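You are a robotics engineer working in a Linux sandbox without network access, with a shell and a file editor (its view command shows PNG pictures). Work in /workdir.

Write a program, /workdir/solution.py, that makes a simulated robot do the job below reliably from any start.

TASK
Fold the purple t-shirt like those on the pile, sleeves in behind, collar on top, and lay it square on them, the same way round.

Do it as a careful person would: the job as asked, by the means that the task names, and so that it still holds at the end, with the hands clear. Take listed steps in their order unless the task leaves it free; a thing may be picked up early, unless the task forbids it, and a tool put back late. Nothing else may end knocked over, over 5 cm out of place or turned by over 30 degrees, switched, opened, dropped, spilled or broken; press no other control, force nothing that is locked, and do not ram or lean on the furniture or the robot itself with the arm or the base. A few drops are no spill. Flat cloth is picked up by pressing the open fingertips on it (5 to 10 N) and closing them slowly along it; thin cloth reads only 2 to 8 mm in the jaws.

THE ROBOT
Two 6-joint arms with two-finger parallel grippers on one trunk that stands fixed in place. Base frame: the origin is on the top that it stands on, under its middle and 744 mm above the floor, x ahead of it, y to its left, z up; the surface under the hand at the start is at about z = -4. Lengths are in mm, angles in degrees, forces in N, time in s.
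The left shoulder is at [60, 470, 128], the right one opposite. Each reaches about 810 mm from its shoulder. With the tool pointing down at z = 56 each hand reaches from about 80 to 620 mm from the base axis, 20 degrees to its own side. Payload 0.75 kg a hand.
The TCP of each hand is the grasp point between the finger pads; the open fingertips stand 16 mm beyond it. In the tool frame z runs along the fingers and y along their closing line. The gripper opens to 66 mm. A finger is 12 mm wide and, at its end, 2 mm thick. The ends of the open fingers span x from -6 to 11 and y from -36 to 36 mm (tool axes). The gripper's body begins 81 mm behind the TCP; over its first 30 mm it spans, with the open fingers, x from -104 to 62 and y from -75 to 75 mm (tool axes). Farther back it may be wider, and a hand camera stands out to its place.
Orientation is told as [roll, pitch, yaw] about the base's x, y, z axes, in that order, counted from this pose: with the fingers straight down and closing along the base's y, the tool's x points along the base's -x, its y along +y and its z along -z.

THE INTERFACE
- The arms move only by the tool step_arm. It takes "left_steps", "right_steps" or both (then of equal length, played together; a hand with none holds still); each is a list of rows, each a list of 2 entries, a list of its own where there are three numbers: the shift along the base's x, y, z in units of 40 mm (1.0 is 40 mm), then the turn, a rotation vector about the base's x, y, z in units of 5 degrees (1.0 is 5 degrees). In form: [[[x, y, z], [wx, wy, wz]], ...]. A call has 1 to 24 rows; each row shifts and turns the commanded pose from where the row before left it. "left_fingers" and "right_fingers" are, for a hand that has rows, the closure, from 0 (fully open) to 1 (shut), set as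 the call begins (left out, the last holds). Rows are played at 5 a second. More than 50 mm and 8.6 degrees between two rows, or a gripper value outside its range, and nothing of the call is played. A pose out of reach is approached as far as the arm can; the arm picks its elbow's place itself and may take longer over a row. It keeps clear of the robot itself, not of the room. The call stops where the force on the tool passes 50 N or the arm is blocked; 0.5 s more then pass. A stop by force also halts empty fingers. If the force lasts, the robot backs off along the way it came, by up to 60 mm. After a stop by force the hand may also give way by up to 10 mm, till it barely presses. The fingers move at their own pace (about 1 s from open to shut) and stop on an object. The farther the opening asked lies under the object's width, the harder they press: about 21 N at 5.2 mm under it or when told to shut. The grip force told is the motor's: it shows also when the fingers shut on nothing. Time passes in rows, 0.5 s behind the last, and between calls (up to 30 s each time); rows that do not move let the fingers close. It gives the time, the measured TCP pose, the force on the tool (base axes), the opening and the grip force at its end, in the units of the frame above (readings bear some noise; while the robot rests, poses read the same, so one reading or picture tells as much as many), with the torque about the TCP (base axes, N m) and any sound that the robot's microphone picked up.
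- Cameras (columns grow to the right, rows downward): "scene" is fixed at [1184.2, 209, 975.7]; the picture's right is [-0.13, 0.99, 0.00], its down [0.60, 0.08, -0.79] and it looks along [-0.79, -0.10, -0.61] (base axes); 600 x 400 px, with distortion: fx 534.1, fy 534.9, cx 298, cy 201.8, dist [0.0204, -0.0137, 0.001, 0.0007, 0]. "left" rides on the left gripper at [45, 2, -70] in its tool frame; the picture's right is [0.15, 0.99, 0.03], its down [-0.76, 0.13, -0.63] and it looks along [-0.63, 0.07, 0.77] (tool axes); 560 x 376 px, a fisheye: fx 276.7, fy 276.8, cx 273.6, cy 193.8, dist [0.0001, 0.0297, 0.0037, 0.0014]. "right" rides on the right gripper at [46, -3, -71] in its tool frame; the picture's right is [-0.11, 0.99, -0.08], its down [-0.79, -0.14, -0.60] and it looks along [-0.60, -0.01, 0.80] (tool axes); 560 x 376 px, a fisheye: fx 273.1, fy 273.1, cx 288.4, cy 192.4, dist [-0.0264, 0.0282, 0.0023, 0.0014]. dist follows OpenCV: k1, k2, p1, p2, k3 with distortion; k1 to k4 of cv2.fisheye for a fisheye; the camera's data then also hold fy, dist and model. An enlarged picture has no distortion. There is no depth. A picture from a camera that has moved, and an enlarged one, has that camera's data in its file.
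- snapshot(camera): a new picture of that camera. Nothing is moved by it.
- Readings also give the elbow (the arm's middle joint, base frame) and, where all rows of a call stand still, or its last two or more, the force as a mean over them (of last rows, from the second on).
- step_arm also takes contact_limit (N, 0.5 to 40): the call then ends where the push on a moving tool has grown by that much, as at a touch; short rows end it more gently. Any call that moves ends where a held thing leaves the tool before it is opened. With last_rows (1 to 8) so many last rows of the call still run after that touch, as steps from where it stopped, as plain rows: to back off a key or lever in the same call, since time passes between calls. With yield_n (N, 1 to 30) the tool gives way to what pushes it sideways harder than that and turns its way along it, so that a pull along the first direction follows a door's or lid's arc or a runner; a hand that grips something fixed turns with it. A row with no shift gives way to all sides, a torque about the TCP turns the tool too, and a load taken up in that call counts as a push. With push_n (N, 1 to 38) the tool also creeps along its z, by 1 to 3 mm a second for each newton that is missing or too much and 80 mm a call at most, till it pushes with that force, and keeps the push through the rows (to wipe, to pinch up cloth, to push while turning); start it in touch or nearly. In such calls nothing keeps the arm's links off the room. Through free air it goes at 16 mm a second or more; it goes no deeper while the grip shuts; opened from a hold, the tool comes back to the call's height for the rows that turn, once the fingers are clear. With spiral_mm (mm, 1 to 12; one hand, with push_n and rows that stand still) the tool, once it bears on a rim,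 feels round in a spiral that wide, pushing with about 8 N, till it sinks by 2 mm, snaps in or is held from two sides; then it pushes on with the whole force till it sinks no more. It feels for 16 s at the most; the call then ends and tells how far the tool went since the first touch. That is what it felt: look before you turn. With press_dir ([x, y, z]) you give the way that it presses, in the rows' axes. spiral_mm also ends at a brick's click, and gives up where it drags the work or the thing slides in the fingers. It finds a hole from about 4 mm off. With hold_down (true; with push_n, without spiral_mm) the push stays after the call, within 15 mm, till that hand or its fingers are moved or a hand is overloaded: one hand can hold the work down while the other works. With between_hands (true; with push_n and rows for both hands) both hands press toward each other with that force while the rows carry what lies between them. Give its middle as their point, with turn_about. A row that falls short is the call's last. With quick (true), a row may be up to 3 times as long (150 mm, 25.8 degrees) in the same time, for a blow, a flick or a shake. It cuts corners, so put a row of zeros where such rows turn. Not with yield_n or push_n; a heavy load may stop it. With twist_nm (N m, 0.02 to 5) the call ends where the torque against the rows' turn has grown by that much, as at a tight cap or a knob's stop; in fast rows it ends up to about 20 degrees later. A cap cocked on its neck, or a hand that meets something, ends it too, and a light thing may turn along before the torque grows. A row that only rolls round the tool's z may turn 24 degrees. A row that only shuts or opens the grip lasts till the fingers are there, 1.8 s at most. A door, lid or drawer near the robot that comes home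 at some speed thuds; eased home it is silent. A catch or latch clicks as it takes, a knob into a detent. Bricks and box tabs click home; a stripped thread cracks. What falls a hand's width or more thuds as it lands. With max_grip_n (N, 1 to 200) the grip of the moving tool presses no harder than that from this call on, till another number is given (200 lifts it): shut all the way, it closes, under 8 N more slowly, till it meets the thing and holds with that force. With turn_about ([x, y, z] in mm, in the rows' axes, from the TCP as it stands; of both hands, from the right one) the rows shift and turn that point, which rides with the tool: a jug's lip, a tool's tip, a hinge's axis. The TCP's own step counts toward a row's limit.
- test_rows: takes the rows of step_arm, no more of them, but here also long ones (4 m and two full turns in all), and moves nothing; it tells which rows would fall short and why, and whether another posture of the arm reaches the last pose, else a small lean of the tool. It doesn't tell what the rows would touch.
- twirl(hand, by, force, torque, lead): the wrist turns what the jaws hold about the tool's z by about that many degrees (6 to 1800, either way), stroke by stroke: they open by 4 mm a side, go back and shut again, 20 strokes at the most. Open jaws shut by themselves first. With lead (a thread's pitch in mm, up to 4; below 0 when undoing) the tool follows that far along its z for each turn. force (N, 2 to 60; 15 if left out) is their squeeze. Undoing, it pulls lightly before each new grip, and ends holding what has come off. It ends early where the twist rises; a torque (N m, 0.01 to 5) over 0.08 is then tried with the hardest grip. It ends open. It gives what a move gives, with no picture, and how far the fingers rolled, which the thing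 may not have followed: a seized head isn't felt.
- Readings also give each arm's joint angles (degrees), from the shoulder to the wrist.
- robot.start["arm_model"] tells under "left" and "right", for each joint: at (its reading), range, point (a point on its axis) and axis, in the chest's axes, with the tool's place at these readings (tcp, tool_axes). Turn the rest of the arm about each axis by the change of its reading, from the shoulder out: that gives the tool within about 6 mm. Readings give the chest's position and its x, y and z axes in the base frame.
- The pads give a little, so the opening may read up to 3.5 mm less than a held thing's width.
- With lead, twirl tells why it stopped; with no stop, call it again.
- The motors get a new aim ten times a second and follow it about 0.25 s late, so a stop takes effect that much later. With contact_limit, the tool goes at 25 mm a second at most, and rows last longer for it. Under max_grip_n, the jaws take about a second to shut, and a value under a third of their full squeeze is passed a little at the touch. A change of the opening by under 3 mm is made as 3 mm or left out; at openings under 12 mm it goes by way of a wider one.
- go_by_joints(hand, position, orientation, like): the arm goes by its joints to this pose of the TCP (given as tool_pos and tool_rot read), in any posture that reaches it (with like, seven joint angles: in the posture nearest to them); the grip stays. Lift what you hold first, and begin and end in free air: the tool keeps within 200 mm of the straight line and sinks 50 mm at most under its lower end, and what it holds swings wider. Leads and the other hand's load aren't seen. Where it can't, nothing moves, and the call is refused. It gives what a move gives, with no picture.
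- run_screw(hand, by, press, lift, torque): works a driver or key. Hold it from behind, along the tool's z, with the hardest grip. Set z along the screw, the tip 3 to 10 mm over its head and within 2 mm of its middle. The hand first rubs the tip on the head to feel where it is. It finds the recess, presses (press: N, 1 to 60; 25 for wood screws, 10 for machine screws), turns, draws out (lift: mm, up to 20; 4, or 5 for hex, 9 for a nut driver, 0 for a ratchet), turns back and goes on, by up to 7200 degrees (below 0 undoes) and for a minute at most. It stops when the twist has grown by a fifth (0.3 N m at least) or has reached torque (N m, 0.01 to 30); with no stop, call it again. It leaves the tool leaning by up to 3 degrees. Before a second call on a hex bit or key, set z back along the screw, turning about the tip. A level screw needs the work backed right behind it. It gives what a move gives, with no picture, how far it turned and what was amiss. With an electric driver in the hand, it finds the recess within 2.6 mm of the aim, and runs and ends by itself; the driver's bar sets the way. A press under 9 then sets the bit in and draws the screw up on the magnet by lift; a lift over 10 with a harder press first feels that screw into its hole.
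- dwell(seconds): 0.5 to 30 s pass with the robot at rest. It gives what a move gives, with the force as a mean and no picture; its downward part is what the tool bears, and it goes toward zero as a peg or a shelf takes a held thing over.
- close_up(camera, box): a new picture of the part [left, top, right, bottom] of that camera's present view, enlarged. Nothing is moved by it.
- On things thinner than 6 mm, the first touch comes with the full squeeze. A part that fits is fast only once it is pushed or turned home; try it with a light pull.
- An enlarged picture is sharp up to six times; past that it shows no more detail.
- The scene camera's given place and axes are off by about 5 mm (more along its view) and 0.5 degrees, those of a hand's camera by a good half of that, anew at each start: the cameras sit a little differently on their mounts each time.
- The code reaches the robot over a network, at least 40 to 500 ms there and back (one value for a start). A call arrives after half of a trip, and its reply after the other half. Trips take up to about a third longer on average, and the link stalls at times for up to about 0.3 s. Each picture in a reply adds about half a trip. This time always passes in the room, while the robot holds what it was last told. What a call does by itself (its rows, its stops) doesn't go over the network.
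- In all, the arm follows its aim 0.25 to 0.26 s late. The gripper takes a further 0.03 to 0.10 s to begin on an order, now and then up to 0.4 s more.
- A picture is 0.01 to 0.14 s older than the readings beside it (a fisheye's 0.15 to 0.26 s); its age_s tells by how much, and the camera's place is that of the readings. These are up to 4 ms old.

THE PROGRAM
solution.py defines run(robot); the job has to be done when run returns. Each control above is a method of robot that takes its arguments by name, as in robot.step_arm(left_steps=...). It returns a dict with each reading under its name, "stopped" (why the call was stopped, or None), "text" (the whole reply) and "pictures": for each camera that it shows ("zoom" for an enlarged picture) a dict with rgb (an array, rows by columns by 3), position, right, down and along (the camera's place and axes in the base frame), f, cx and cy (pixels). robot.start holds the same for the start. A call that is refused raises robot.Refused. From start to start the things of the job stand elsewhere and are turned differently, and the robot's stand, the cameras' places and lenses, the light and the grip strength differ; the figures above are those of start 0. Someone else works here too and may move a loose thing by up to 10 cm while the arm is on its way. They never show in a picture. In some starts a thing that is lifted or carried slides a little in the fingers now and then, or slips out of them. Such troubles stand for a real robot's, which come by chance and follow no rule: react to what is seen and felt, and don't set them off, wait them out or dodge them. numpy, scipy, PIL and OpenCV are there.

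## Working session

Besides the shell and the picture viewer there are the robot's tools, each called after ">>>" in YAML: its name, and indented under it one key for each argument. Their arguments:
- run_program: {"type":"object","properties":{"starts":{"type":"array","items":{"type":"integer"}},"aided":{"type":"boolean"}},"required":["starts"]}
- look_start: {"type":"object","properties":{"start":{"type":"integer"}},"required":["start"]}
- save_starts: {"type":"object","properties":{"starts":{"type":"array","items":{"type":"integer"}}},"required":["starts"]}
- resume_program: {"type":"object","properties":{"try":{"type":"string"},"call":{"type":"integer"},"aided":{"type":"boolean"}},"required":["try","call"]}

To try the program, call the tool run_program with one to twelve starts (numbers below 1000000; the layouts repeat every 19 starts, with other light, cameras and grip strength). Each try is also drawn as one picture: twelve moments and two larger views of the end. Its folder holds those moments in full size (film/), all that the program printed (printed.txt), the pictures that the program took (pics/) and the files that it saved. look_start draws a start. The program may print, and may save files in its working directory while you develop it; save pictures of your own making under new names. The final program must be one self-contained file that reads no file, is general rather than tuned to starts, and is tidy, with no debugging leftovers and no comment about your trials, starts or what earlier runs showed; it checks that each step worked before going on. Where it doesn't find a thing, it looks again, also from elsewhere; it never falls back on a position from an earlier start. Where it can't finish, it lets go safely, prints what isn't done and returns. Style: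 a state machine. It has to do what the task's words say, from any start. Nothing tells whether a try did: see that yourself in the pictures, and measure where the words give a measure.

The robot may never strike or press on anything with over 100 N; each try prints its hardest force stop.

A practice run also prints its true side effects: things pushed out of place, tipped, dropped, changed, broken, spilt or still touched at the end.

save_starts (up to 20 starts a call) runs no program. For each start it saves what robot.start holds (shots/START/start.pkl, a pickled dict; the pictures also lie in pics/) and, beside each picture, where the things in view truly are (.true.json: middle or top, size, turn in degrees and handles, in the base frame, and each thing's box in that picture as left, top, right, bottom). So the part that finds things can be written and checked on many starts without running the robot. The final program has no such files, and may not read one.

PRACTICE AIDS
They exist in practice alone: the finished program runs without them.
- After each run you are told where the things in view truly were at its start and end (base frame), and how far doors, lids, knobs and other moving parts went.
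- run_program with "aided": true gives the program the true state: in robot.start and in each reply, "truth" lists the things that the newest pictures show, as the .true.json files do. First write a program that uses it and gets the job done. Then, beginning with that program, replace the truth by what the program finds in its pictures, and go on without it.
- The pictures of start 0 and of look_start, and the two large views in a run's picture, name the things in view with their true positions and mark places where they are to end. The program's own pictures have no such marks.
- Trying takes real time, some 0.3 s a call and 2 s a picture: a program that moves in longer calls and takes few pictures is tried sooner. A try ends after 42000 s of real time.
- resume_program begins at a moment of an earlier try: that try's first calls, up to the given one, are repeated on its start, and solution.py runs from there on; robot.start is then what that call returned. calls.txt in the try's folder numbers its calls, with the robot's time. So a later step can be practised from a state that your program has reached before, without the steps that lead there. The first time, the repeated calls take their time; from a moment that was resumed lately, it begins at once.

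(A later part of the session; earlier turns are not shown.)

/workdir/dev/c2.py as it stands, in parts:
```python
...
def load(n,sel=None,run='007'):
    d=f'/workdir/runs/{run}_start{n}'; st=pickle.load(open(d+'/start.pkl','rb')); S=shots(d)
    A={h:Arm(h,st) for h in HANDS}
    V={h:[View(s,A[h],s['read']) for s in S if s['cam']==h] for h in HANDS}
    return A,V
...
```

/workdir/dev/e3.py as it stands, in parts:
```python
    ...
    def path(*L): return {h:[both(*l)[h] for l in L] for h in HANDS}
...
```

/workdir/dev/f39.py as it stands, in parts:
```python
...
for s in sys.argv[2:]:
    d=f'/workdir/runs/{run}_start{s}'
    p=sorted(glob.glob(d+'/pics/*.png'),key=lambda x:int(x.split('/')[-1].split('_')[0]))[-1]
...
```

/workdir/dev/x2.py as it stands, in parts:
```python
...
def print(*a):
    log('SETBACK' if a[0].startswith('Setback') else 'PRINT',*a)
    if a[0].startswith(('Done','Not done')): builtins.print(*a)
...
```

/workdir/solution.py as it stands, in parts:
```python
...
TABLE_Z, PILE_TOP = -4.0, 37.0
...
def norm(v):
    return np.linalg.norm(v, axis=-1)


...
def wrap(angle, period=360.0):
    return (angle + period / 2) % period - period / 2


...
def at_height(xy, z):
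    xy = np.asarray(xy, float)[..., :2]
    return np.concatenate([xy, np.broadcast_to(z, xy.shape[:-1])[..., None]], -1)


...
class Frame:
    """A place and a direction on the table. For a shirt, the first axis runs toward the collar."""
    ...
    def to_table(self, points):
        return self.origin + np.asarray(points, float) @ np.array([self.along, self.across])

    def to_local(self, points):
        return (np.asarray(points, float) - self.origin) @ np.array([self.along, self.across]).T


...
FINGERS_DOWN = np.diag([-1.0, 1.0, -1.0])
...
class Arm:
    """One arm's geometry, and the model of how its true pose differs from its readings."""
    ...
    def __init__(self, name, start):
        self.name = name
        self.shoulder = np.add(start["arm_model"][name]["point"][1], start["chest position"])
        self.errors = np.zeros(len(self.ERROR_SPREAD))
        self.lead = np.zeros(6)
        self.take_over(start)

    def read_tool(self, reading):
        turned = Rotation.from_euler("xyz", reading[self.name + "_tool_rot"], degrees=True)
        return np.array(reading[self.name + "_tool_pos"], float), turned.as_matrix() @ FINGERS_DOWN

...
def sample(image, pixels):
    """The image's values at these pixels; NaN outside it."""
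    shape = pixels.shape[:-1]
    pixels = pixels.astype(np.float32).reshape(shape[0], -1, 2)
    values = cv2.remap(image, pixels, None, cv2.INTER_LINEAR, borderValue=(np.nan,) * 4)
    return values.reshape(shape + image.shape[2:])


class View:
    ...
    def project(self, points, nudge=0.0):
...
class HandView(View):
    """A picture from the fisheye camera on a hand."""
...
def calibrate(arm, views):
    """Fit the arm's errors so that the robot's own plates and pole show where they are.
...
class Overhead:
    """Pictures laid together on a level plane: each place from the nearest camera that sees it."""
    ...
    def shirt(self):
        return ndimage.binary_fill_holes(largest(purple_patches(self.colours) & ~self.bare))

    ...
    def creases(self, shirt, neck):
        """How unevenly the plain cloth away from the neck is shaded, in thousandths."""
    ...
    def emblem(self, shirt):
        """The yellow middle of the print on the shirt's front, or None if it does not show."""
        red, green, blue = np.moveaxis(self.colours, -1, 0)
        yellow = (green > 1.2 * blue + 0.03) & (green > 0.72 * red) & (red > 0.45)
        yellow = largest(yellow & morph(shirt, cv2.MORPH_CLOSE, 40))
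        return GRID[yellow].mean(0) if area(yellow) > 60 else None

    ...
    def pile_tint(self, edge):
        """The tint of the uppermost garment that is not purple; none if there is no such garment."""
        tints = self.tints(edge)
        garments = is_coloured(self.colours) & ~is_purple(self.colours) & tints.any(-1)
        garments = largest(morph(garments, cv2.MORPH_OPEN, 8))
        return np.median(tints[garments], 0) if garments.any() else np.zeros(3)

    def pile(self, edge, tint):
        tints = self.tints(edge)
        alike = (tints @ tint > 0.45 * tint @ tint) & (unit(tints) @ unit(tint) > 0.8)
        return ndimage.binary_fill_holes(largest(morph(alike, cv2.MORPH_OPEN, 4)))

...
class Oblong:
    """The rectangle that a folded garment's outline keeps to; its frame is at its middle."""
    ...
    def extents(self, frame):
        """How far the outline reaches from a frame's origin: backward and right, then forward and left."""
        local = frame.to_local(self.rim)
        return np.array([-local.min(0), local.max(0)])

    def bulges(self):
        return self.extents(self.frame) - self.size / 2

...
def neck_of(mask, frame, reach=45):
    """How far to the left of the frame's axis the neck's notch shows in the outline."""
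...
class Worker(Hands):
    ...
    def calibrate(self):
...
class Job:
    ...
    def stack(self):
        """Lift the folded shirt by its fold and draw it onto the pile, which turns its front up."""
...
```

```bash
cd /workdir; sed -n 1000,1440p solution.py
```

```text
            if any(self.gap(hand) < RELEASE_OPENING or self.pose(hand)[2] < HOVER for hand in HANDS):
                self.let_go(HANDS)
            self.go_outward(300, 330, 300, -20, 0, opening=FULL_OPENING)
        except Setback as setback:
            print(f"The hands could not be drawn back fully: {setback}")


# ----------------------------------------------------------------- the job

def nearest_on(mask, point):
    points = GRID[mask]
    if not len(points):
        raise Setback("no place to pinch the shirt")
    return points[norm(points - point).argmin()]


def last_inside(mask, start, way, inset):
    """The farthest point on a ray that lies this far inside the mask."""
    ray = start + np.arange(0, 470)[:, None] * way
    inside = np.flatnonzero(value_at(depth_inside(mask), ray) > inset)
    if not len(inside):
        raise Setback("the shirt does not lie as expected")
    return ray[inside[-1]]


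def farthest_pair(rim):
    apart = norm(rim[:, None] - rim)
    return rim[list(np.unravel_index(apart.argmax(), apart.shape))]


def hem_like_pair(rim):
    """The ends of a long, straight stretch of the rim between sharp corners that does not face the robot."""
    first, count = np.mgrid[:len(rim), 45:86].reshape(2, -1)
    ends = np.stack([first, (first + count) % len(rim)], -1)
    chord = rim[ends[:, 0]] - rim[ends[:, 1]]
    score = turning(rim).clip(0, 90)[ends].sum(1) - 3 * (4 * count - norm(chord)) + 0.3 * norm(chord)
    return rim[ends[(score - 90 * (unit(chord)[:, 1] > 0.9)).argmax()]]


def arch(poses, ways, parts, height, lean):
    """Stops that turn a flap over, each pinch by its way; parts run from -1 at the start to 1 at the end."""
    stops = []
    for part in parts:
        rise, share = (1 - abs(part) ** 1.4) ** (1 / 1.4), (part + 1) / 2
        stops.append({hand: np.r_[pose[:2] + share * ways[hand], TABLE_Z + height + rise * norm(ways[hand]) / 2,
                                  pose[3], share * lean + (1 - share) * unit(lean) * (pose[4:] @ unit(lean))]
                      for hand, pose in poses.items()})
    return stops


def carried(poses, angle, path, pull, tilt):
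    """Stops for two pinches at the corners of a folded shirt's end, which points along this angle.

    An entry of the path gives a frame between the pinches that points out of that end, its height, and the
    fingers' lean along it. The hands part by `pull` and point inward by `tilt`.
    """
    start = Frame(np.mean(list(poses.values()), 0), angle)
    asides = {hand: start.to_local(pose[:2])[1] for hand, pose in poses.items()}
    return [{hand: np.r_[frame.to_table([0, aside + pull * np.sign(aside)]), z, poses[hand][3] + frame.angle - angle,
                         lean * frame.along - tilt * np.sign(aside) * frame.across]
             for hand, aside in asides.items()} for frame, z, lean in path]


def flaws(leniency, measures):
    """The names of those measures, given as (value, least, most), that are out of bounds."""
    return [f"{name} ({value:.0f})" for name, (value, least, most) in measures.items()
            if not abs(value - (least + most) / 2) <= leniency * (most - least) / 2]


VIEWPOINTS = [(345, 235), (215, 165)], [(420, 380), (150, 215)]
ALLOWANCE = {"recover": 14, "shake_out": 10, "spread": 26, "lay_by_shoulders": 12, "lay_sideways": 36,
             "fold_first_side": 13, "reopen": 6, "fold_second_side": 13, "halve": 9, "stack": 8, "unstack": 3}


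class Job:
    """The states of the job. Each one acts or looks, and names the state that follows."""

    def __init__(self, robot):
        self.hands = Worker(robot)
        self.tries, self.recent = collections.Counter(), collections.Counter()
        self.checkpoint, self.setbacks = "prepare", 0
        self.undone = "the purple t-shirt is not folded and not on the pile"

    def step(self, state):
        self.tries[state] += 1
        self.recent[state] += 1
        if self.tries[state] > ALLOWANCE.get(state, np.inf):
            raise GiveUp(f"no tries are left for the step {state}")
        if state.startswith("check"):
            self.checkpoint = state
        try:
            following = getattr(self, state)()
        except (Setback, ValueError) as setback:  # ValueError: an outline that cannot be measured
            print(f"Setback in {state}: {setback}")
            self.setbacks += 1
            return "recover"
        if state != "recover" and state != self.checkpoint:
            self.setbacks = 0
        return following

    def passes(self, step, measures):
        """Whether a step's result will do; the bounds widen when it has had to be done again."""
        found = flaws(1 + 0.25 * max(0, self.recent[step] - 1), measures)
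        if found:
            print(f"Not good enough after {step}: {', '.join(found)}")
        return not found

    # ---- seeing

    def prepare(self):
        self.hands.calibrate()
        for places in VIEWPOINTS:
            views = self.hands.survey(places)
            self.edge, overhead = Overhead(views, TABLE_Z).front_edge(), Overhead(views, PILE_TOP - 7)
            self.tint = overhead.pile_tint(self.edge)
            mask = overhead.pile(self.edge, self.tint)
            if 0.17 < area(mask) / FLAT_AREA < 0.36:
                break
        else:
            raise GiveUp("the pile is not in sight")
        pile = Oblong(mask)
        self.pile = self.hands.pile = max(pile, Oblong(mask, pile.frame.angle + 180),
                                          key=lambda oblong: collar_strength(overhead, oblong))
        self.size = self.pile.size
        # The side folds give a little while the shirt hangs, so they are made narrower than the pile.
        self.width = self.size[1] - 5
        self.hem_hand, self.collar_hand = HANDS if self.pile.frame.origin[1] > 0 else HANDS[::-1]
        self.far = SIDE[self.hem_hand]
        return "check_shirt"

    def note_pile(self, views):
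        mask = Overhead(views, PILE_TOP - 7).pile(self.edge, self.tint)
        if 0.94 < area(mask) / self.size.prod() < 1.15:
            self.pile = self.hands.pile = Oblong(mask, self.pile.frame.angle)

    def note_shirt(self, views, height):
        self.overhead, self.height = Overhead(views, height), height
        self.mask = self.overhead.shirt()
        self.emblem = self.overhead.emblem(self.mask)
        self.face_up = area(self.overhead.printed(self.mask)) > 250
        return area(self.mask) > 0.05 * FLAT_AREA

    def look(self, height=TABLE_Z + 4):
        for places in VIEWPOINTS:
            views = self.hands.survey(places)
            self.note_pile(views)
            if self.note_shirt(views, height):
                return
        raise GiveUp("the purple t-shirt is not in sight")

    def pinchable(self, inset):
        """Where the hands can get at the shirt; after setbacks, only farther inside its outline."""
        inset += 4 * min(self.setbacks, 2)
        return ((depth_inside(self.mask) > inset) & (self.edge.to_local(GRID)[..., 0] < -22)
                & (clearance(at_height(GRID, 10.0)) > 25) & (self.pile.beyond(GRID) > 35))

    def pinch(self, poses, rise=(0,), **options):
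        return self.hands.pinch(poses, self.mask, np.add(self.height, rise), wary=not self.setbacks, **options)

    def corners(self, oblong, inset, depth):
        """Places inside the left and the right corner of the end toward which a folded shirt's oblong points."""
        frame, along = oblong.frame, oblong.size[0] / 2 - 55
        sides = np.array([last_inside(self.mask, frame.to_table([along, 0]), way, 0) - inset * way
                          for way in (frame.across, -frame.across)])
        end = min(frame.to_local(last_inside(self.mask, side, frame.along, 0))[0] for side in sides)
        return sides + (end - depth - along) * frame.along

    # ---- laying

    def site(self, length, depth, on_table):
        """Where to lay a cloth: a frame at the middle of its near edge, pointing away from the robot."""
        plan = np.stack(np.meshgrid(np.linspace(0, depth, 9), np.linspace(-0.5, 0.5, 11) * length), -1)
        side = SIDE[self.hem_hand]
        best = np.inf, None
        for x, y, angle in itertools.product(range(75, 220, 10), range(-180, 181, 10), range(-15, 16, 5)):
            frame = Frame([x, y], angle)
            points = frame.to_table(plan)
            cost = (10 * max(0, 38 - self.pile.beyond(points).min())
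                    + 10 * max(0, 78 - norm(points).min())
                    + 3 * max(0, -clearance(at_height(points[[0, -1], 0], 10.0)).min())
                    + 2 * max(0, self.edge.to_local(frame.to_table([on_table, -100 * side]))[0])
                    + 0.3 * abs(y + 80 * side) + 0.3 * abs(x - 135) + 4 * abs(angle))
            if cost < best[0]:
                best = cost, frame
        return best[1]

    def pair_poses(self, spots, angle, closings=None, slack=0.02):
        """Poses for two pinches whose line is to be turned to this angle, and their cost."""
        line = bearing(spots["left"] - spots["right"])
        turn = wrap(angle - line)
        poses, cost = self.hands.choose({hand: self.hands.pinch_options(
            hand, spots[hand], closings[hand] if closings else line + 90, turn, slack) for hand in HANDS})
        return poses, cost + 0.2 * abs(turn) + 4 * max(0, abs(turn) - 120)

    def lay_out(self, poses, site, drop, widest):
        """Pinch, lift and stretch the shirt, and draw it onto the table toward the robot."""
        hands, angle = self.hands, site.angle + 90
        self.pinch(poses)
        station = np.array([320, site.origin[1] / 2])
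        width = hands.stretch(station, drop + 45, angle, hands.lift_pair(station, drop + 45, angle), widest)
        far = min(self.edge.origin[0] + 110, 585) - site.origin[0] - 200 * abs(site.along[1])
        path = [(far, drop), (0.88 * far, 0.82 * drop), (0.36 * far, 0.42 * drop), (25, 26), (0, TABLE_Z + 11)]
        hands.go([hands.pair(site.to_table([ahead, 0]) * [1, 1 - 0.3 * z / drop], z, angle, width)
                  for ahead, z in path], pace=[45, 35, 35, 30, 20])
        hands.let_go(HANDS)

    def recover(self):
        """Put down whatever is still held, and look again."""
        hands = self.hands
        lifted = [hand for hand in HANDS if hands.holds(hand) and hands.pose(hand)[2] > 70]
        if not lifted:
            hands.let_go(HANDS)
            return self.checkpoint
        other = HANDS[lifted[0] == "left"]
        hands.let_go([other])
        hands.go([{other: hands.outward(other, 300, 400, 300, 0, 0)}])
        hands.trail_out(lifted[0])
        return "check_shirt"

    # ---- opening the shirt out

    def check_shirt(self):
        self.look()
        spreads, lays, turns, folds = (self.recent[state] for state in
                                       ("spread", "lay_sideways", "lay_by_shoulders", "fold_first_side"))
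        if area(self.mask & self.pinchable(-10)) < 0.5 * area(self.mask) or spreads >= 6 or lays >= 8 + 2 * folds:
            return "shake_out"
        if area(self.mask) < 0.5 * FLAT_AREA:
            return "spread"
        self.shirt = shirt = Shirt(self.mask, self.emblem, self.edge)
        if shirt.score < 550:
            return "spread"
        length = norm(shirt.place([410, 89 * self.far]) - shirt.place([0, 89 * self.far]))
        toward = shirt.frame.along[1] * SIDE[self.collar_hand]
        flat = shirt.score > max(950, 1200 - 25 * lays) and length > 350
        stuck = self.face_up and lays + 2 * folds - 6 * turns >= (8 if flat else 5)
        if stuck or toward < -0.6:
            return "lay_by_shoulders"
        return "fold_first_side" if flat and self.face_up and toward > 0.8 else "lay_sideways"

    def hang_out(self, hand, spot):
        """Lift the shirt by one place, so that its folds fall out, and lay it on the table anew."""
        hands, other = self.hands, HANDS[hand == "left"]
        poses, _ = hands.choose({hand: hands.pinch_options(hand, spot, 0.0, slack=0.0, flips=[0])})
        self.pinch(poses, opening=56)
        hands.go([{other: hands.outward(other, 300, 400, 300, 0, 0)}])
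        hands.trail_out(hand)
        self.recent.clear()
        return "check_shirt"

    def shake_out(self):
        middle = GRID[self.mask].mean(0)
        spot = nearest_on(self.pinchable(12), middle + 300 * heading(140 * self.tries["shake_out"]))
        return self.hang_out(HANDS[int(spot[1] < 0)], spot)

    def spread(self):
        """Lay out a shirt whose parts cannot be told yet: by its farthest ends and by a likely hem in turn."""
        rim, middle = outline(self.mask), GRID[self.mask].mean(0)
        ends = farthest_pair(rim) if self.recent["spread"] % 2 else hem_like_pair(rim)
        apart = norm(ends[0] - ends[1])
        pinchable, widest = self.pinchable(12 if apart > 200 else 22), np.clip(apart + 40, 380, 420)
        spots = {hand: nearest_on(pinchable, end + 18 * unit(middle - end))
                 for hand, end in zip(HANDS, sorted(ends, key=lambda end: -end[1]))}
        site = self.site(widest + 25, 440, 400)
        poses, _ = self.pair_poses(spots, site.angle + 90,
                                   {hand: bearing(middle - spots[hand]) + 90 for hand in HANDS})
        self.lay_out(poses, site, 440, widest)
        return "check_shirt"

    def lay_by_shoulders(self):
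        """This turns the shirt by a quarter, and lets its front and back fall into line."""
        site, pinchable = self.site(400, 400, 380), self.pinchable(11)
        spots = [nearest_on(pinchable, self.shirt.place([378, 138 * side])) for side in (-1, 1)]
        poses, _ = min((self.pair_poses(dict(zip(order, spots)), site.angle + 90) for order in (HANDS, HANDS[::-1])),
                       key=lambda plan: plan[1])
        self.lay_out(poses, site, 400, 300)
        return "check_shirt"

    def lay_sideways(self):
        """Lay the shirt by a shoulder and the hem's corner below it; by the far ones, this turns it over."""
        shirt, site, pinchable = self.shirt, self.site(410, 380, 340), self.pinchable(11)
        plans = []
        for side in (1, -1):
            places = np.array([[13, 138 * side], [388, 116 * side]])
            wanted = shirt.place(places)
            found = np.array([nearest_on(pinchable, point) for point in wanted])
            poses, cost = self.pair_poses({self.hem_hand: found[0], self.collar_hand: found[1]}, site.angle + 90)
            sideways = shirt.frame.along[1] * SIDE[self.collar_hand] > 0.8
            cost += (2 * norm(found - wanted).sum() + 150 * (1 - shirt.shows(places[0], 70))
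                     + 100 * (1 - shirt.shows(places[1], 70))
                     + 100 * ((side == self.far) == (self.face_up and not sideways)))
            plans.append((cost, poses))
        self.lay_out(min(plans, key=lambda plan: plan[0])[1], site, 365, 420)
        return "check_shirt"

    # ---- folding

    def fold_first_side(self):
        """Hang the shirt from its first fold's line; it comes to lie on its front, that side on top."""
        site, pinchable = self.site(425, 340, 320), self.pinchable(13)
        half = self.width / 2 + 7
        corner, inward, shoulder = self.shirt.place(np.array([[12, 150], [12, 60], [395, half]]) * [1, self.far])
        hem = corner + (155 - half) * unit(inward - corner)
        top = last_inside(self.mask, hem, unit(shoulder - hem), 13)
        spots = {self.hem_hand: nearest_on(pinchable, hem), self.collar_hand: nearest_on(pinchable, top)}
        self.lay_out(self.pair_poses(spots, site.angle + 90, slack=0.1)[0], site, 335, 410)
        return "check_first_side"

    def check_first_side(self):
        self.look()
        far, half = self.far, self.width / 2
        pattern = resample(np.maximum(PATTERN * [1, far], [0, -half]) * [1, far], 4.0)
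        self.shirt = shirt = Shirt(self.mask, None, self.edge, -90 * far + np.arange(-30, 31, 10), pattern)
        folded = shirt.place([[along, -far * half] for along in range(30, 390, 20)])
        folded = shirt.rim[cKDTree(shirt.rim).query(folded)[1]]
        self.line = line = Frame(folded.mean(0), bearing(folded[9:].mean(0) - folded[:9].mean(0)))
        neck = far * neck_of(self.mask, Frame(line.to_table([0, half * far]), line.angle))
        good = self.passes("fold_first_side", {
            "outline": (shirt.score, 1330, 1700),
            "front showing": (self.face_up, 0, 0),
            "neck off the middle": (neck, -11, 14),
            "width at the hem": (far * line.to_local(shirt.place([0, 150 * far]))[1] - half, 136, 174)})
        return "fold_second_side" if good else "check_shirt"

    def fold_second_side(self):
        """Carry the hem's far corner and the far sleeve over onto the back."""
        hands, shirt, line, far = self.hands, self.shirt, self.line, self.far
        hem, chest = shirt.place([[0, 0], [380, 0]])
        smooth, inward, spots, ways = Frame(hem, bearing(chest - hem)), -far * line.across, {}, {}
        for hand, place, spare in ((self.hem_hand, [16, 138 * far], -14), (self.collar_hand, [323, 221 * far], 22)):
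            spots[hand] = nearest_on(self.pinchable(11), shirt.place(place))
            along, across = line.to_local(spots[hand] + (smooth.to_table(place) - shirt.place(place)) / 2)
            ways[hand] = line.to_table([along, far * (2 * self.width + spare) - across]) - spots[hand]

        def later(poses):
            return arch(poses, ways, (-0.7, -0.3, 0.1, 0.5, 0.8, 1.0), 12, -40 * inward)

        _, poses = hands.plan_pinch(spots, dict.fromkeys(HANDS, line.angle + 90), later)
        hands.go(later(self.pinch(poses, opening=36, creep=3 * inward)), pace=25)
        hands.check_hold(HANDS)
        hands.let_go(HANDS)
        return "check_strip"

    def check_strip(self):
        self.look(TABLE_Z + 8)
        self.strip = strip = Oblong(self.mask, 90 * SIDE[self.hem_hand])
        if not (strip.size[0] > 380 and strip.size[1] < 225) or self.face_up:
            return "check_first_side"
        good = self.passes("fold_second_side", {"width": (strip.size[1] - self.width, -19, 8),
                                                "sticking out": (strip.bulges()[:, 1].max(), -15, 15)})
        return "halve" if good else "reopen"

    def reopen(self):
        """Hang the shirt from its first fold again, so that the second falls open."""
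        site, strip, pinchable = self.site(425, 340, 320), self.strip, self.pinchable(9)
        spots = {hand: nearest_on(pinchable, strip.frame.to_table(strip.size / 2 * [end, self.far]))
                 for hand, end in ((self.hem_hand, 0.94), (self.collar_hand, -0.85))}
        self.lay_out(self.pair_poses(spots, site.angle + 90, slack=0.1)[0], site, 335, 400)
        return "check_first_side"

    def halve(self):
        """Lift the hem, draw the shirt to where both hands reach its collar, and lay the hem on the shoulders."""
        hands, strip, length = self.hands, self.strip.frame, self.strip.size[0]
        corners, flap, trail = self.corners(self.strip, 16, 19), length / 2 - 25, 0.72 * length
        ahead = min(strip.to_local(self.pile.rim)[:, 0].min() + 36, strip.to_local([0, 0])[0] + 175)
        raised = strip.to_table([max(ahead, trail - length / 2), 0])
        raised[0] = np.clip(raised[0], 215, 250)
        way = Frame(raised, strip.angle)

        def drawn(poses):
            rising = Frame(0.7 * corners.mean(0) + 0.3 * raised, strip.angle)
            return carried(poses, strip.angle, [(rising, 100, 0), (way, flap, 0)], 2, 5)

        def folded(poses, collar):
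            line = Frame(collar, strip.angle + wrap(bearing(raised - collar) - strip.angle))
            return carried(poses, strip.angle, [
                (Frame(line.to_table([29 + part * flap, 0]), line.angle), 22 + 0.8 * part * flap, 35 - 25 * part)
                for part in (1.0, 0.7, 0.4, 0.15, 0.0)], 2, 5)

        def collar_slide(expected):
            return slide_of(hands.scene(), self.mask, strip.to_table([-length / 2, 0]), 90, [self.height], 56, expected)

        _, poses = min((hands.plan_pinch(dict(zip(order, corners)), dict.fromkeys(HANDS, strip.angle + 180),
                                         lambda poses: drawn(poses) + folded(poses, way.to_table([-trail, 0])))
                        for order in (HANDS, HANDS[::-1])), key=lambda plan: plan[0])
        collar = strip.to_table([-length / 2, 0]) - collar_slide(np.zeros(2))
        poses = self.pinch(poses, creep=-5 * strip.along)
        hands.go(drawn(poses), pace=25, rest=1)
        hands.check_hold(HANDS)
        collar += collar_slide(way.to_table([-trail, 0]) - collar)
        hands.go(folded(poses, collar), pace=22)
        hands.check_hold(HANDS)
        hands.let_go(HANDS)
        return "check_packet"

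    def check_packet(self):
        self.look(TABLE_Z + 14)
        self.packet = packet = Oblong(self.mask, self.strip.frame.angle)
        good = self.passes("halve", {"length": (packet.size[0] - self.size[0], -22, 22),
                                     "width": (packet.size[1] - self.width, -19, 24),
                                     "sticking out": (packet.bulges()[:, 1].max(), -22, 22)})
        return "stack" if good else "shake_out"

    # ---- stacking

    def stack(self):
        """Lift the folded shirt by its fold and draw it onto the pile, which turns its front up."""
        hands, packet, half = self.hands, self.packet.frame, self.packet.size[0] / 2
        self.note_pile([hands.view_over(self.hem_hand, self.pile.frame.origin)])
        spots, pile = self.corners(self.packet, 19, 17), self.pile.frame
        start, turn = Frame(spots.mean(0), packet.angle), wrap(pile.angle - packet.angle)
        drop, end = 2 * half - 15, 24 - half
        lifted, above = start.to_table([-0.6 * drop, 0]), pile.to_table([end + drop + 5, 0])
        between = np.maximum((lifted + above) / 2, [210, -np.inf])
        places = lifted, (lifted + between) / 2, between, (between + above) / 2, above
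        landing = [(drop, drop - 2, 0), (0.63 * drop, 0.71 * drop, 15), (0.32 * drop, 0.42 * drop, 30),
                   (19, 44, 35), (0, 25, 35)]
        path = [(Frame(start.to_table([-20, 0]), start.angle), 80, 0)]
        path += [(Frame(place, start.angle + turn * i / 4), PILE_TOP + drop + 25, 0) for i, place in enumerate(places)]
        path += [(Frame(pile.to_table([end + along, 0]), start.angle + turn), PILE_TOP + z, lean)
                 for along, z, lean in landing]

        def later(poses):
            return [hands.within_reach(stop) for stop in carried(poses, packet.angle, path, 2, 15)]

        order = HANDS if pile.along[0] > 0 else HANDS[::-1]
        _, poses = hands.plan_pinch(dict(zip(order, spots)), dict.fromkeys(HANDS, packet.angle + 180), later, 6)
        poses = self.pinch(poses, rise=(-6, 20), opening=42, creep=-8 * packet.along)
        route, _ = hands.route(later(poses))
        hands.move(route[:4], pace=30)
        hands.check_hold(HANDS)
        self.checkpoint = "check_stack"
        hands.move(route[4:], pace=[30] * 2 + [18] * len(landing))
        hands.let_go(HANDS, 36)
        return "check_stack"

    def check_stack(self):
        pile = self.pile.frame
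        views = [self.hands.view_over(self.hem_hand, pile.origin)]
        if not self.note_shirt(views, PILE_TOP + 13):
            return "check_shirt"
```

```bash
cd /workdir; sed -n 800,1000p solution.py; ls runs/039_start520/pics/*.png | xargs -n1 basename | tr '\n' ' '; python - <<'E'
import cv2,numpy as np,glob
ims=[]
for s in [513,514,515,517,518,519,520,521,522,525,527,531]:
    im=cv2.imread(f'/workdir/runs/039_start{s}/film.png')[600:,:640].copy()
    cv2.putText(im,str(s),(25,25),0,.8,(0,0,255),2); ims.append(im)
cv2.imwrite('/workdir/m.png',np.vstack([np.hstack(ims[i:i+3]) for i in range(0,12,3)]))
E
```

```text
class Worker(Hands):
    """Looking, pinching, stretching and letting go."""

    def __init__(self, robot):
        super().__init__(robot)
        self.twist, self.whites = {}, {}

    def view(self, hand, low=False):
        """A hand's picture. A low one may show too little of the table, so it keeps the last white."""
        picture = self.robot.snapshot(camera=hand)["pictures"][hand]
        view = HandView(picture, self.arms[hand], self.reading, self.whites[hand] if low else None)
        self.whites[hand] = view.white
        return view

    def scene(self):
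        return View(self.robot.snapshot(camera="scene")["pictures"]["scene"])

    def outward(self, hand, x, y, z, turn, lean):
        """A pose given for the left hand, mirrored for the right; turn counts from the arm's line."""
        place = np.array([x, SIDE[hand] * y])
        way = unit(place - self.arms[hand].shoulder[:2])
        return np.r_[place, z, bearing(way) + SIDE[hand] * turn, lean * way]

    def go_outward(self, *pose, **options):
        self.move([{hand: self.outward(hand, *pose) for hand in HANDS}], pace=90, **options)

    def stand_by(self, **options):
        self.go_outward(280, 240, 300, -40, 0, **options)

    def calibrate(self):
        views = {hand: [] for hand in HANDS}
        for pose in ((300, 240, 300, -26, 0), (200, 190, 170, -32, 0), (250, 140, 150, -70, 10),
                     (330, 230, 300, -108, 0), (300, 190, 480, -155, 38), (185, 265, 590, -156, 58)):
            self.go_outward(*pose, opening=FULL_OPENING)
            for hand in HANDS:
                views[hand].append(self.view(hand))
        for hand in HANDS:
            if calibrate(self.arms[hand], views[hand]) < 60:
                raise Setback(f"the {hand} camera could not be calibrated")

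    def rise(self):
        if min(self.pose(hand)[2] for hand in HANDS) < 350:
            self.go_outward(280, 250, 300, -80, 0, opening=FULL_OPENING)

    def survey(self, places):
        """Pictures from both hands at each of these places, high above the table."""
        self.rise()
        views = []
        for place in places:
            self.go_outward(*place, 505, -160, 53, opening=FULL_OPENING, rest=1)
            views += [self.view(hand) for hand in HANDS]
        return views[::-1]

    def view_over(self, hand, place):
        """A near picture, from right above a place."""
        self.rise()
        yaw = bearing(place - self.arms[hand].shoulder[:2]) - 156 * SIDE[hand]
        self.move([{hand: np.r_[place - 40 * heading(yaw), 375, yaw, -50 * heading(yaw)]}], pace=90, rest=1)
        return self.view(hand)

    def pinch_options(self, hand, spot, closing, turn=0.0, slack=0.02, scoop=0.0, flips=(-180, 0, 180)):
        """Poses that pinch at a spot along about this bearing and leave the wrist room for `turn`.

        With `scoop`, the fingers point that many degrees along the bearing, to get under an edge.
        """
        outward = bearing(spot[:2] - self.arms[hand].shoulder[:2])
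        yaw = outward - turn / 2 + wrap(closing - 90 - outward + turn / 2, 180)
        flip, off, lean = np.array(list(itertools.product(flips, range(-80, 81, 10), range(-56, 57, 4))), float).T
        yaws = yaw + flip + off
        poses = np.column_stack([np.tile(np.r_[spot, TABLE_Z][:3], (len(yaws), 1)), yaws,
                                 heading(yaws) * lean[:, None] + scoop * heading(closing + off)])
        costs = abs(lean) + slack * off ** 2 + 0.1 * abs(flip)
        costs += 3 * np.maximum(abs(yaws + turn - outward) - 140, 0)
        return poses, costs + 30 * self.strain(hand, poses + np.r_[0, 0, 60, 0, 0, 0])

    def plan_pinch(self, spots, closings, later, scoop=0.0):
        """Poses for two pinches, each hand that way round in which the stops `later(poses)` go best."""
        plans = []
        for flips in itertools.product((-180, 0, 180), repeat=2):
            options = {hand: self.pinch_options(hand, spots[hand], closings[hand], 0.0, 0.2, scoop, [flip])
                       for hand, flip in zip(HANDS, flips)}
            if not any(flips) or max(costs.min() for _, costs in options.values()) < 250:
                poses, cost = self.choose(options)
                stops = later(poses)
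                stops.append({hand: stop + [0, 0, HOVER, 0, 0, 0] for hand, stop in stops[-1].items()})
                route, effort = self.route(stops, poses)
                plans.append((cost + 1.5 * effort + 20 * max(map(self.trouble, route)), poses))
        return min(plans, key=lambda plan: plan[0])

    def press(self, hands, force):
        for _ in range(7):
            lacking = {hand: np.clip((force - self.force(hand)[2]) / 2, -4, 4) for hand in hands}
            if max(lacking.values()) < 1 and min(lacking.values()) > -3:
                return
            self.shift({hand: -UP * (lack + 0.5) for hand, lack in lacking.items()})

    def pinch(self, poses, mask, heights, wary, opening=PINCH_OPENING, creep=(0.0, 0.0)):
        """Press the open fingers on the cloth and shut them, while the hands creep on to their poses.

        From just above, each hand first corrects its aim by the shirt's outline. Gives the corrected poses.
        """
        def at(rise, apart=0.0):
            return {hand: pose + [-creep[0], SIDE[hand] * apart - creep[1], rise, 0, 0, 0]
                    for hand, pose in poses.items()}

        self.stand_by(opening=opening)
        apart = 70.0 * (len(poses) - 1)
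        way_out, _ = self.route([at(HOVER), at(HOVER + 30, apart / 2), at(HOVER + 80, apart)], poses)
        self.move(way_out[::-1], pace=80, rest=1)
        slides = {hand: slide_of(self.view(hand, low=True), mask, poses[hand][:2], 65, heights, 26) for hand in poses}
        if np.abs(list(slides.values())).max() > 24 and wary:
            raise Setback("the shirt no longer lies where it was seen")
        poses = {hand: pose + np.r_[slides[hand], 0, 0, 0, 0] for hand, pose in poses.items()}
        self.move([at(75), at(45)], pace=35)
        self.move([{hand: pose + np.r_[(pose[:2] - self.tip(hand)[:2]).clip(-7, 7), 0, 0, 0, 0]
                    for hand, pose in at(5).items()}], pace=11, lead=False)
        self.press(poses, PINCH_FORCE)
        self.shift(dict.fromkeys(poses, np.r_[creep, 0]), pace=6, opening=0.0, max_grip_n=GRIPS[0],
                   rest=4 * any(creep))
        if any(self.reading[hand + "_grasp_force"] < 10 or self.gap(hand) > 15 for hand in poses):
            self.shift(dict.fromkeys(poses, 2 * UP), opening=0.0, max_grip_n=GRIPS[1], rest=4)
        self.check_hold(poses)
        return poses

    def holds(self, hand):
        return 1.0 <= self.gap(hand) < 24.0

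    def check_hold(self, hands):
        for hand in hands:
            if not self.holds(hand):
                raise Setback(f"the {hand} hand holds no cloth")

    def tension(self):
        """The pull between the hands, from the force across each arm, where friction is least."""
        way = unit((self.tip("left") - self.tip("right"))[:2])
        pull = share = 0.0
        for hand in HANDS:
            across = left_of(unit((self.tip(hand) - self.arms[hand].shoulder)[:2]))
            pull -= SIDE[hand] * (self.force(hand)[:2] @ across) * (way @ across)
            share += (way @ across) ** 2
        return pull / share

    def pair(self, middle, height, angle, width, lean=(0, 0)):
        """A stop for the hands that hold the cloth; the angle is that from the right to the left."""
        return {hand: np.r_[middle + SIDE[hand] * heading(angle) * width / 2, height, angle + twist, lean]
                for hand, twist in self.twist.items()}

    def note_hold(self, hands, angle):
        self.twist = {hand: self.pose(hand)[3] - angle for hand in hands}

    def lift_pair(self, middle, height, angle):
        """Raise what both hands hold and turn it to this angle; gives the hands' distance."""
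        left, right = (self.pose(hand)[:2] for hand in HANDS)
        width, first = norm(left - right), angle + wrap(bearing(left - right) - angle)
        self.note_hold(HANDS, first)
        start = (left + right) / 2
        self.go([self.pair(start + (middle - start) * min(1, 1.5 * part), 100 + (height - 100) * part,
                           first + (angle - first) * part, width - 10) for part in np.linspace(0, 1, 5)],
                pace=[25, 45, 45, 45, 45])
        self.check_hold(HANDS)
        return width - 10

    def stretch(self, middle, height, angle, width, widest):
        """Part the hands till the cloth between them is taut; gives their distance then."""
        slack, step = 2.5, 24
        while width < widest:
            width = min(width + step, widest)
            self.go([self.pair(middle, height, angle, width)])
            pull = self.tension()
            if pull > slack + TAUT:
                break
            slack, step = min(slack + 0.3, pull), 12 if pull > slack + TAUT / 2 else 24
        self.check_hold(HANDS)
        return norm(self.tip("left") - self.tip("right"))

    def trail_out(self, hand):
        """Let the shirt hang from one hand, draw it out across the table's middle, and let go."""
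        here, side = self.pose(hand), SIDE[hand]
        first, last = (-170, 20) if side * self.pile.frame.origin[1] > 0 else (-20, 250)
        self.go([{hand: np.r_[here[:2], max(here[2], 200), here[3], 0, 0]}], pace=25)
        self.go([{hand: self.outward(hand, 250, y, z, 0, 0)} for y, z in
                 ((np.clip(side * here[1], -150, 250), 480), (first, 480), (first, 330), (last, 20))], pace=40)
        self.let_go([hand])

    def let_go(self, hands, opening=RELEASE_OPENING):
        """Open, lifting a leaning hand's lower finger clear, and draw back along the fingers."""
        pressing = [hand for hand in hands if self.pose(hand)[2] < TABLE_Z + 10]
        if pressing:
            self.shift(dict.fromkeys(pressing, 16 * UP))
        axes = {hand: tool_of(self.pose(hand))[1] for hand in hands}
        self.shift({hand: UP * opening / 2 * abs(axes[hand][2, 1]) for hand in hands}, opening=opening)
        back = {hand: self.pose(hand) + np.r_[-45 * axes[hand][:, 2] + 8 * UP, 0, 0, 0] for hand in hands}
        self.go([back, {hand: pose + [0, 25 * SIDE[hand], 80 * (pose[2] < 300), 0, 0, 0]
                        for hand, pose in back.items()}], pace=[20, 45])

    def retire(self):
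        """Leave the hands open and clear of everything."""
        try:
            if any(self.gap(hand) < RELEASE_OPENING or self.pose(hand)[2] < HOVER for hand in HANDS):
000_left.png 000_right.png 000_scene.png 002_left.png 003_right.png 005_left.png 006_right.png 008_left.png 009_right.png 012_left.png 013_right.png 015_left.png 016_right.png 018_left.png 019_right.png 022_left.png 023_right.png 025_left.png 026_right.png 028_left.png 029_right.png 032_left.png 033_right.png 037_left.png 038_right.png 060_left.png 061_right.png 063_left.png 064_right.png 068_left.png 069_right.png 090_left.png 091_right.png 093_left.png 094_right.png 098_left.png 099_right.png 120_left.png 121_right.png 123_left.png 124_right.png 128_left.png 129_right.png 143_left.png 144_right.png 146_left.png 147_right.png 148_scene.png 151_left.png 152_right.png 165_scene.png 172_left.png 173_right.png 175_left.png 176_right.png 178_right.png 182_left.png 183_right.png 204_right.png 208_right.png 221_left.png 222_right.png 224_left.png 225_right.png 229_left.png 230_right.png 251_left.png 252_right.png 254_left.png 255_right.png 258_left.png 259_right.png 276_left.png 277_right.png 279_left.png 280_right.png 283_left.png 284_right.png 303_left.png 304_right.png 306_left.png 307_right.png 310_left.png 311_right.png 330_left.png 331_right.png 333_left.png 334_right.png 338_left.png 339_right.png 356_left.png 357_right.png 359_left.png 360_right.png 363_left.png 364_right.png 381_left.png 382_right.png 384_left.png 385_right.png 387_left.png 388_right.png 390_left.png 391_right.png 395_left.png 396_right.png 415_left.png 416_right.png 418_left.png 419_right.png 422_left.png 423_right.png 440_left.png 441_right.png 443_left.png 444_right.png 447_left.png 448_right.png 460_left.png 461_right.png 463_left.png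 464_right.png 465_scene.png 468_left.png 469_right.png 480_scene.png 486_left.png 487_right.png 489_left.png 490_right.png 492_right.png 495_left.png 496_right.png 512_right.png 
```

View /workdir/m.png

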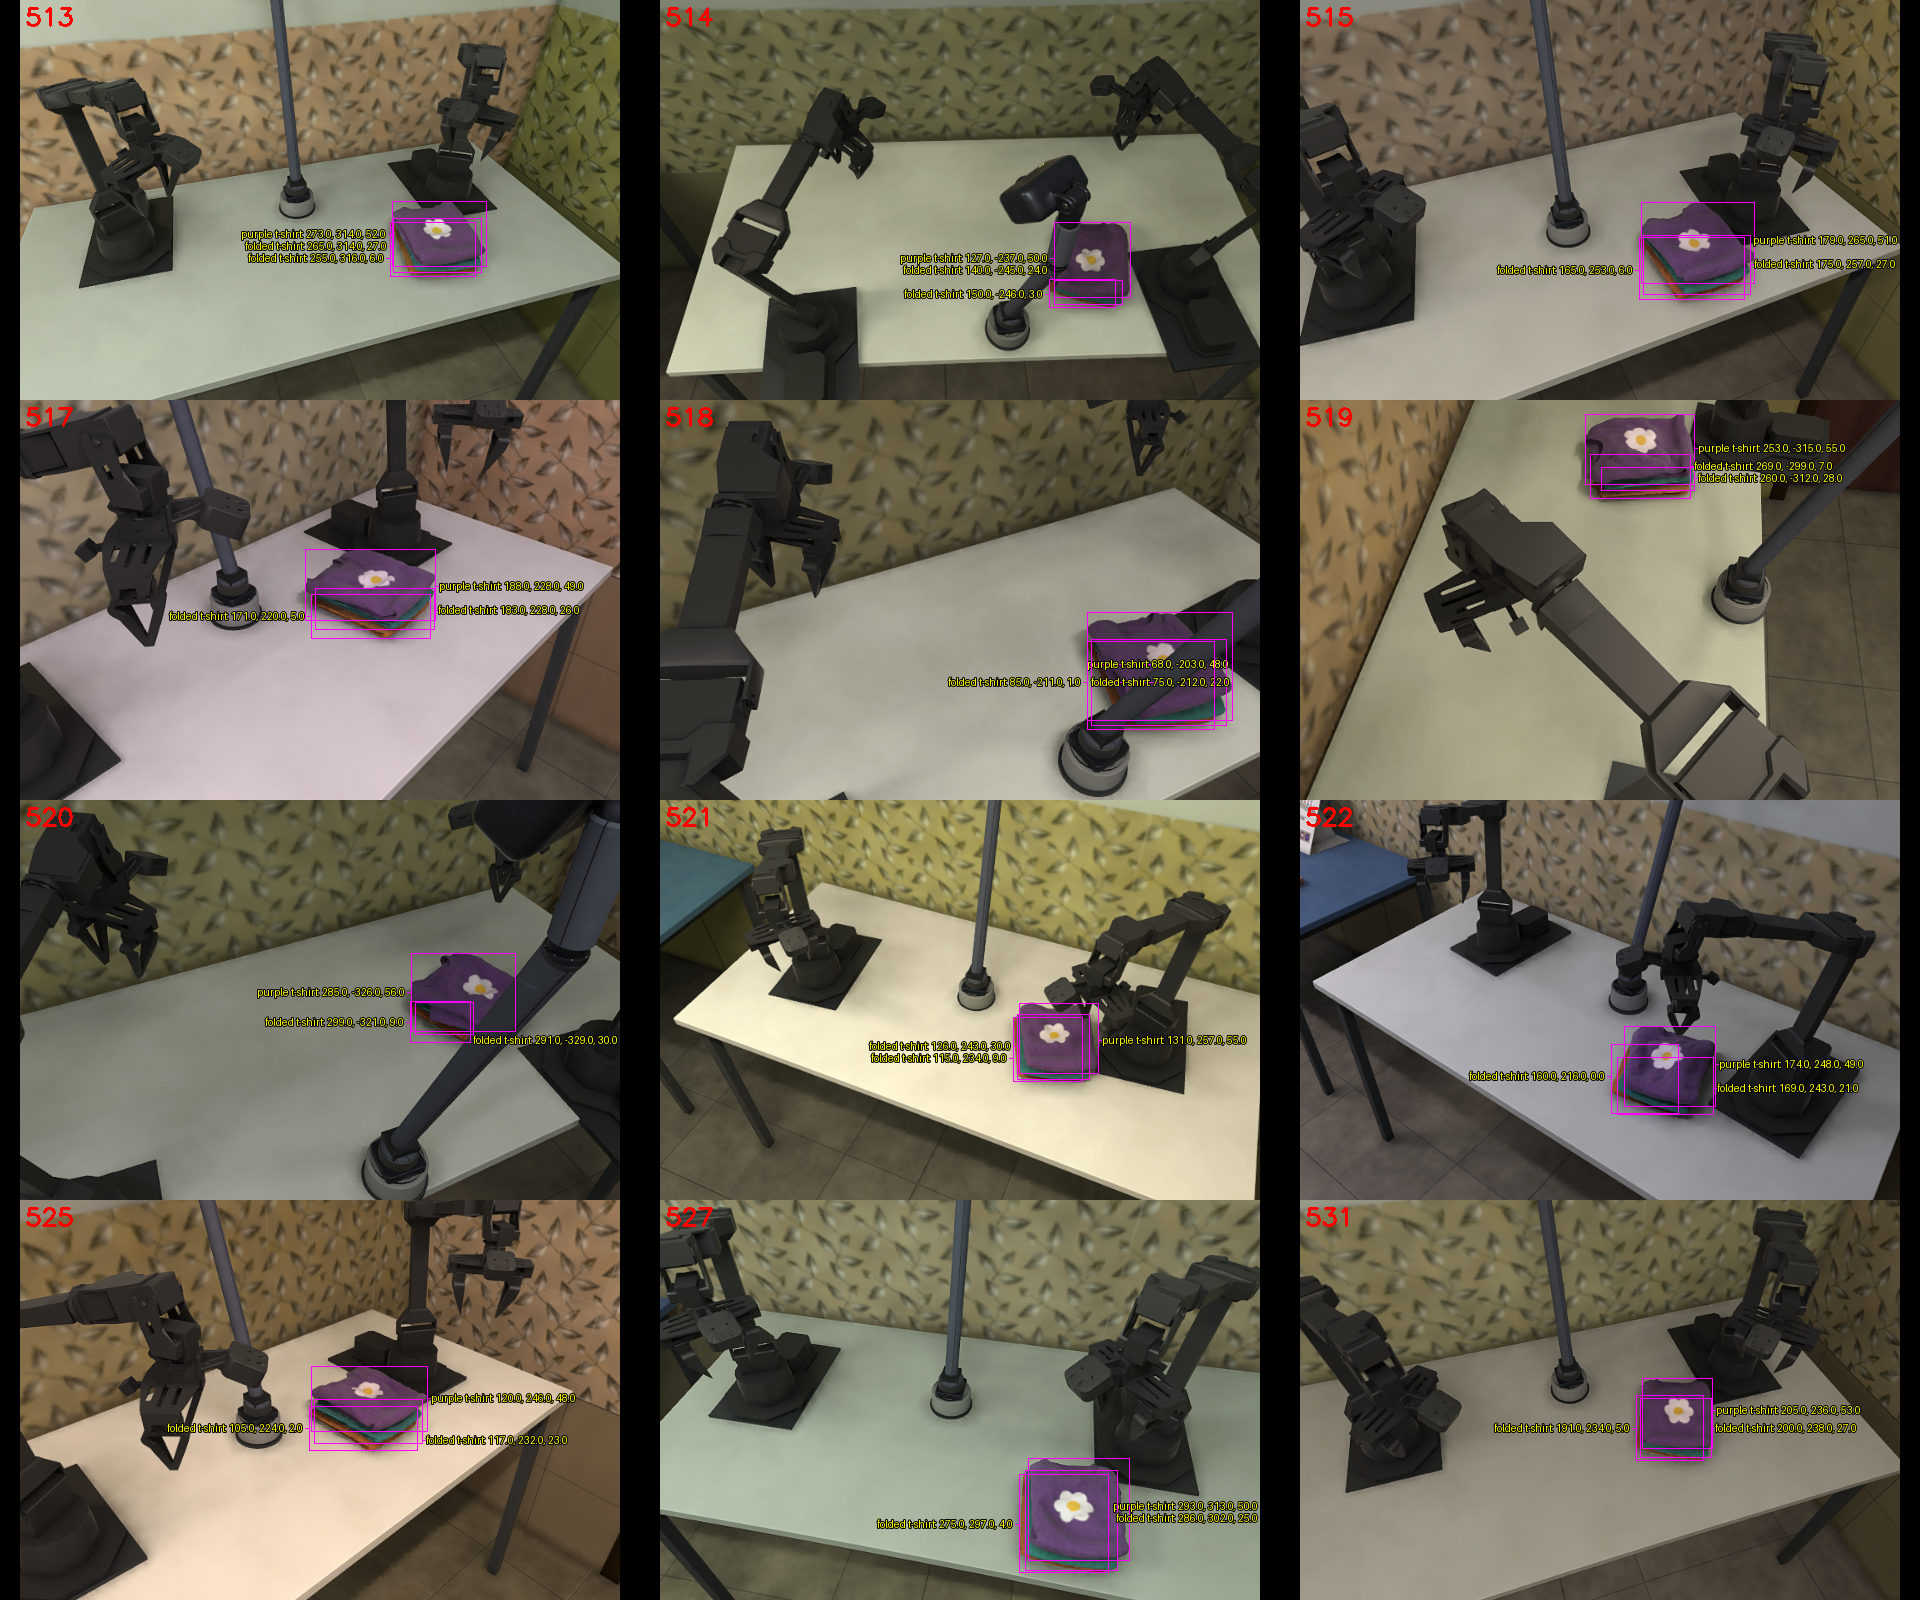

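```bash
cd /workdir; cat > dev/g39.py <<'E'
"""measure the end of a clean run from its pictures"""
import sys,glob,json,pickle,os
sys.path.insert(0,'/workdir')
from solution import *
END={513:(265,314,27),514:(140,-245,24),515:(175,257,27),517:(183,228,26),518:(75,-212,22),519:(260,-312,28),520:(291,-329,30),521:(126,243,30),522:(169,243,21),525:(117,232,23),527:(286,302,25),531:(200,238,27)}
run='039'; ims=[]
for s,end in END.items():
    d=f'/workdir/runs/{run}_start{s}'; st=pickle.load(open(f'/workdir/shots/{s}/start.pkl','rb'))
    T=[]
    for c in ('scene','left','right'): T+=json.load(open(f'/workdir/shots/{s}/pics/000_{c}.true.json'))['things']
    P0=max((t for t in T if 'folded' in t['name']),key=lambda t:t['centre'][2]); F0=Frame(P0['centre'],P0['yaw']+90)
    files=sorted(glob.glob(d+'/pics/*.png'),key=lambda x:int(os.path.basename(x).split('_')[0]))
    num=lambda f:int(os.path.basename(f).split('_')[0])
    hand='left' if end[1]>0 else 'right'; other='right' if hand=='left' else 'left'
    A=Arm(hand,st); tcp,ax=A.read_tool(st); p=st['pictures'][hand]
    C=np.array([p[k] for k in('right','down','along')],float).T; Rm=ax.T@C; tm=ax.T@(np.array(p['position'])-tcp)
    def V(f):
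        p=json.load(open(f[:-3]+'json')); p['rgb']=cv2.imread(f)[...,::-1].copy()
        C=np.array([p[k] for k in('right','down','along')],float).T; a=C@Rm.T
        return HandView(p,A,{hand+'_tool_pos':np.array(p['position'])-a@tm,hand+'_tool_rot':Rotation.from_matrix(a@FINGERS_DOWN).as_euler('xyz',degrees=True)})
    mine=[f for f in files if hand in f and num(f)]; calibrate(A,[V(f) for f in mine[:6]])
    on={num(f) for f in files if other in f}
    singles=[f for f in mine if not({num(f)-1,num(f)+1}&on) and json.load(open(f[:-3]+'json'))['position'][2]>400]
    ed=Frame([600,0],0); dz=end[2]-26
    def M(f):
        O=Overhead([V(f)],PILE_TOP-7+dz); return Oblong(O.pile(ed,O.pile_tint(ed)),F0.angle),O
    (M0,_),(M1,O1)=M(singles[0]),M(singles[-2])
    bias=M0.frame.origin-F0.to_table([-6,0]); F=Frame(np.array(end[:2])+bias,M1.frame.angle)
    O=Overhead([V(singles[-1])],PILE_TOP+13+dz); m=O.shirt(); K=Oblong(m,F.angle)
    e=K.extents(F)-[114.5,94.5]; em=K.frame.to_local(O.emblem(m))
    print(s,'L%2d'%(s%19),'pile moved %2.0f'%norm(np.array(end[:2])-F0.origin),'| edges fold %3d collar %3d right %3d left %3d'%(e[0,0],e[1,0],e[0,1],e[1,1]),'| size',(K.extents(K.frame).sum(0)-[229,189]).round(),'turn %.0f'%wrap(K.frame.angle-F.angle),'bulges',K.bulges().round().ravel(),'neck',neck_of(m,K.frame,30),'print %.0f'%em[1],'creases %.0f'%O.creases(m,K.frame.to_table([K.size[0]/2+10,0])),'pile seen',M0.extents(M0.frame).sum(0).round())
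    g=np.stack(np.meshgrid(np.arange(150,-150,-.8),np.arange(130,-130,-.8),indexing='ij'),-1); two=[]
    for f,z,fr in((singles[-2],PILE_TOP-7+dz,Frame(M1.frame.to_table([6,0]),F.angle)),(singles[-1],PILE_TOP+13+dz,F)):
        v=V(f); im=np.nan_to_num(sample(v.picture['rgb'].astype(np.float32)/v.white,v.project(at_height(fr.to_table(g),z))))
        im=(im[...,::-1].clip(0,1.1)**.8*235).clip(0,255).astype(np.uint8).copy()
        for k,col in((0,(0,255,0)),(25,(0,0,255))):
            cv2.rectangle(im,(int((130-94.5-k)/.8),int((150-114.5-k)/.8)),(int((130+94.5+k)/.8),int((150+114.5+k)/.8)),col,1)
        two.append(im)
    cv2.putText(two[0],str(s),(3,18),0,.7,(255,0,0),2); ims.append(np.hstack(two))
cv2.imwrite('/workdir/m.png',np.vstack([np.hstack(ims[i:i+3]) for i in range(0,12,3)]))
E
python dev/g39.py
```

```text
513 L 0 pile moved  0 | edges fold  91 collar -87 right  37 left -39 | size [-2. -4.] turn 4 bulges [2. 4. 7. 7.] neck -9.0 print 3 creases 46 pile seen [ 63. 122.]
514 L 1 pile moved  3 | edges fold  16 collar   3 right   1 left   8 | size [9. 5.] turn 6 bulges [6. 7. 6. 3.] neck 9.0 print 2 creases 48 pile seen [219. 181.]
515 L 2 pile moved  5 | edges fold  -8 collar   5 right   8 left  -2 | size [-4.  5.] turn 2 bulges [ 2. 11. 11.  2.] neck 3.0 print 10 creases 46 pile seen [216. 178.]
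517 L 4 pile moved  0 | edges fold   4 collar   7 right  -6 left  13 | size [11.  8.] turn 0 bulges [2. 4. 7. 5.] neck 12.0 print 5 creases 46 pile seen [218. 180.]
518 L 5 pile moved  4 | edges fold  14 collar   0 right  40 left -32 | size [11.  7.] turn 5 bulges [ 3.  6. 10.  2.] neck 0.0 print -12 creases 44 pile seen [222. 125.]
519 L 6 pile moved 30 | edges fold  -2 collar   5 right  -2 left  -3 | size [ 2. -6.] turn 2 bulges [4. 3. 9. 6.] neck 3.0 print -8 creases 51 pile seen [212. 175.]
520 L 7 pile moved 18 | edges fold  -5 collar   8 right   0 left  11 | size [ 3. 12.] turn -2 bulges [ 5.  4. 11. 14.] neck -15.0 print -11 creases 64 pile seen [215. 177.]Traceback (most recent call last):
  File "/workdir/dev/g39.py", line 11, in <module>
    P0=max((t for t in T if 'folded' in t['name']),key=lambda t:t['centre'][2]); F0=Frame(P0['centre'],P0['yaw']+90)
ValueError: max() iterable argument is empty
```

View /workdir/m.png

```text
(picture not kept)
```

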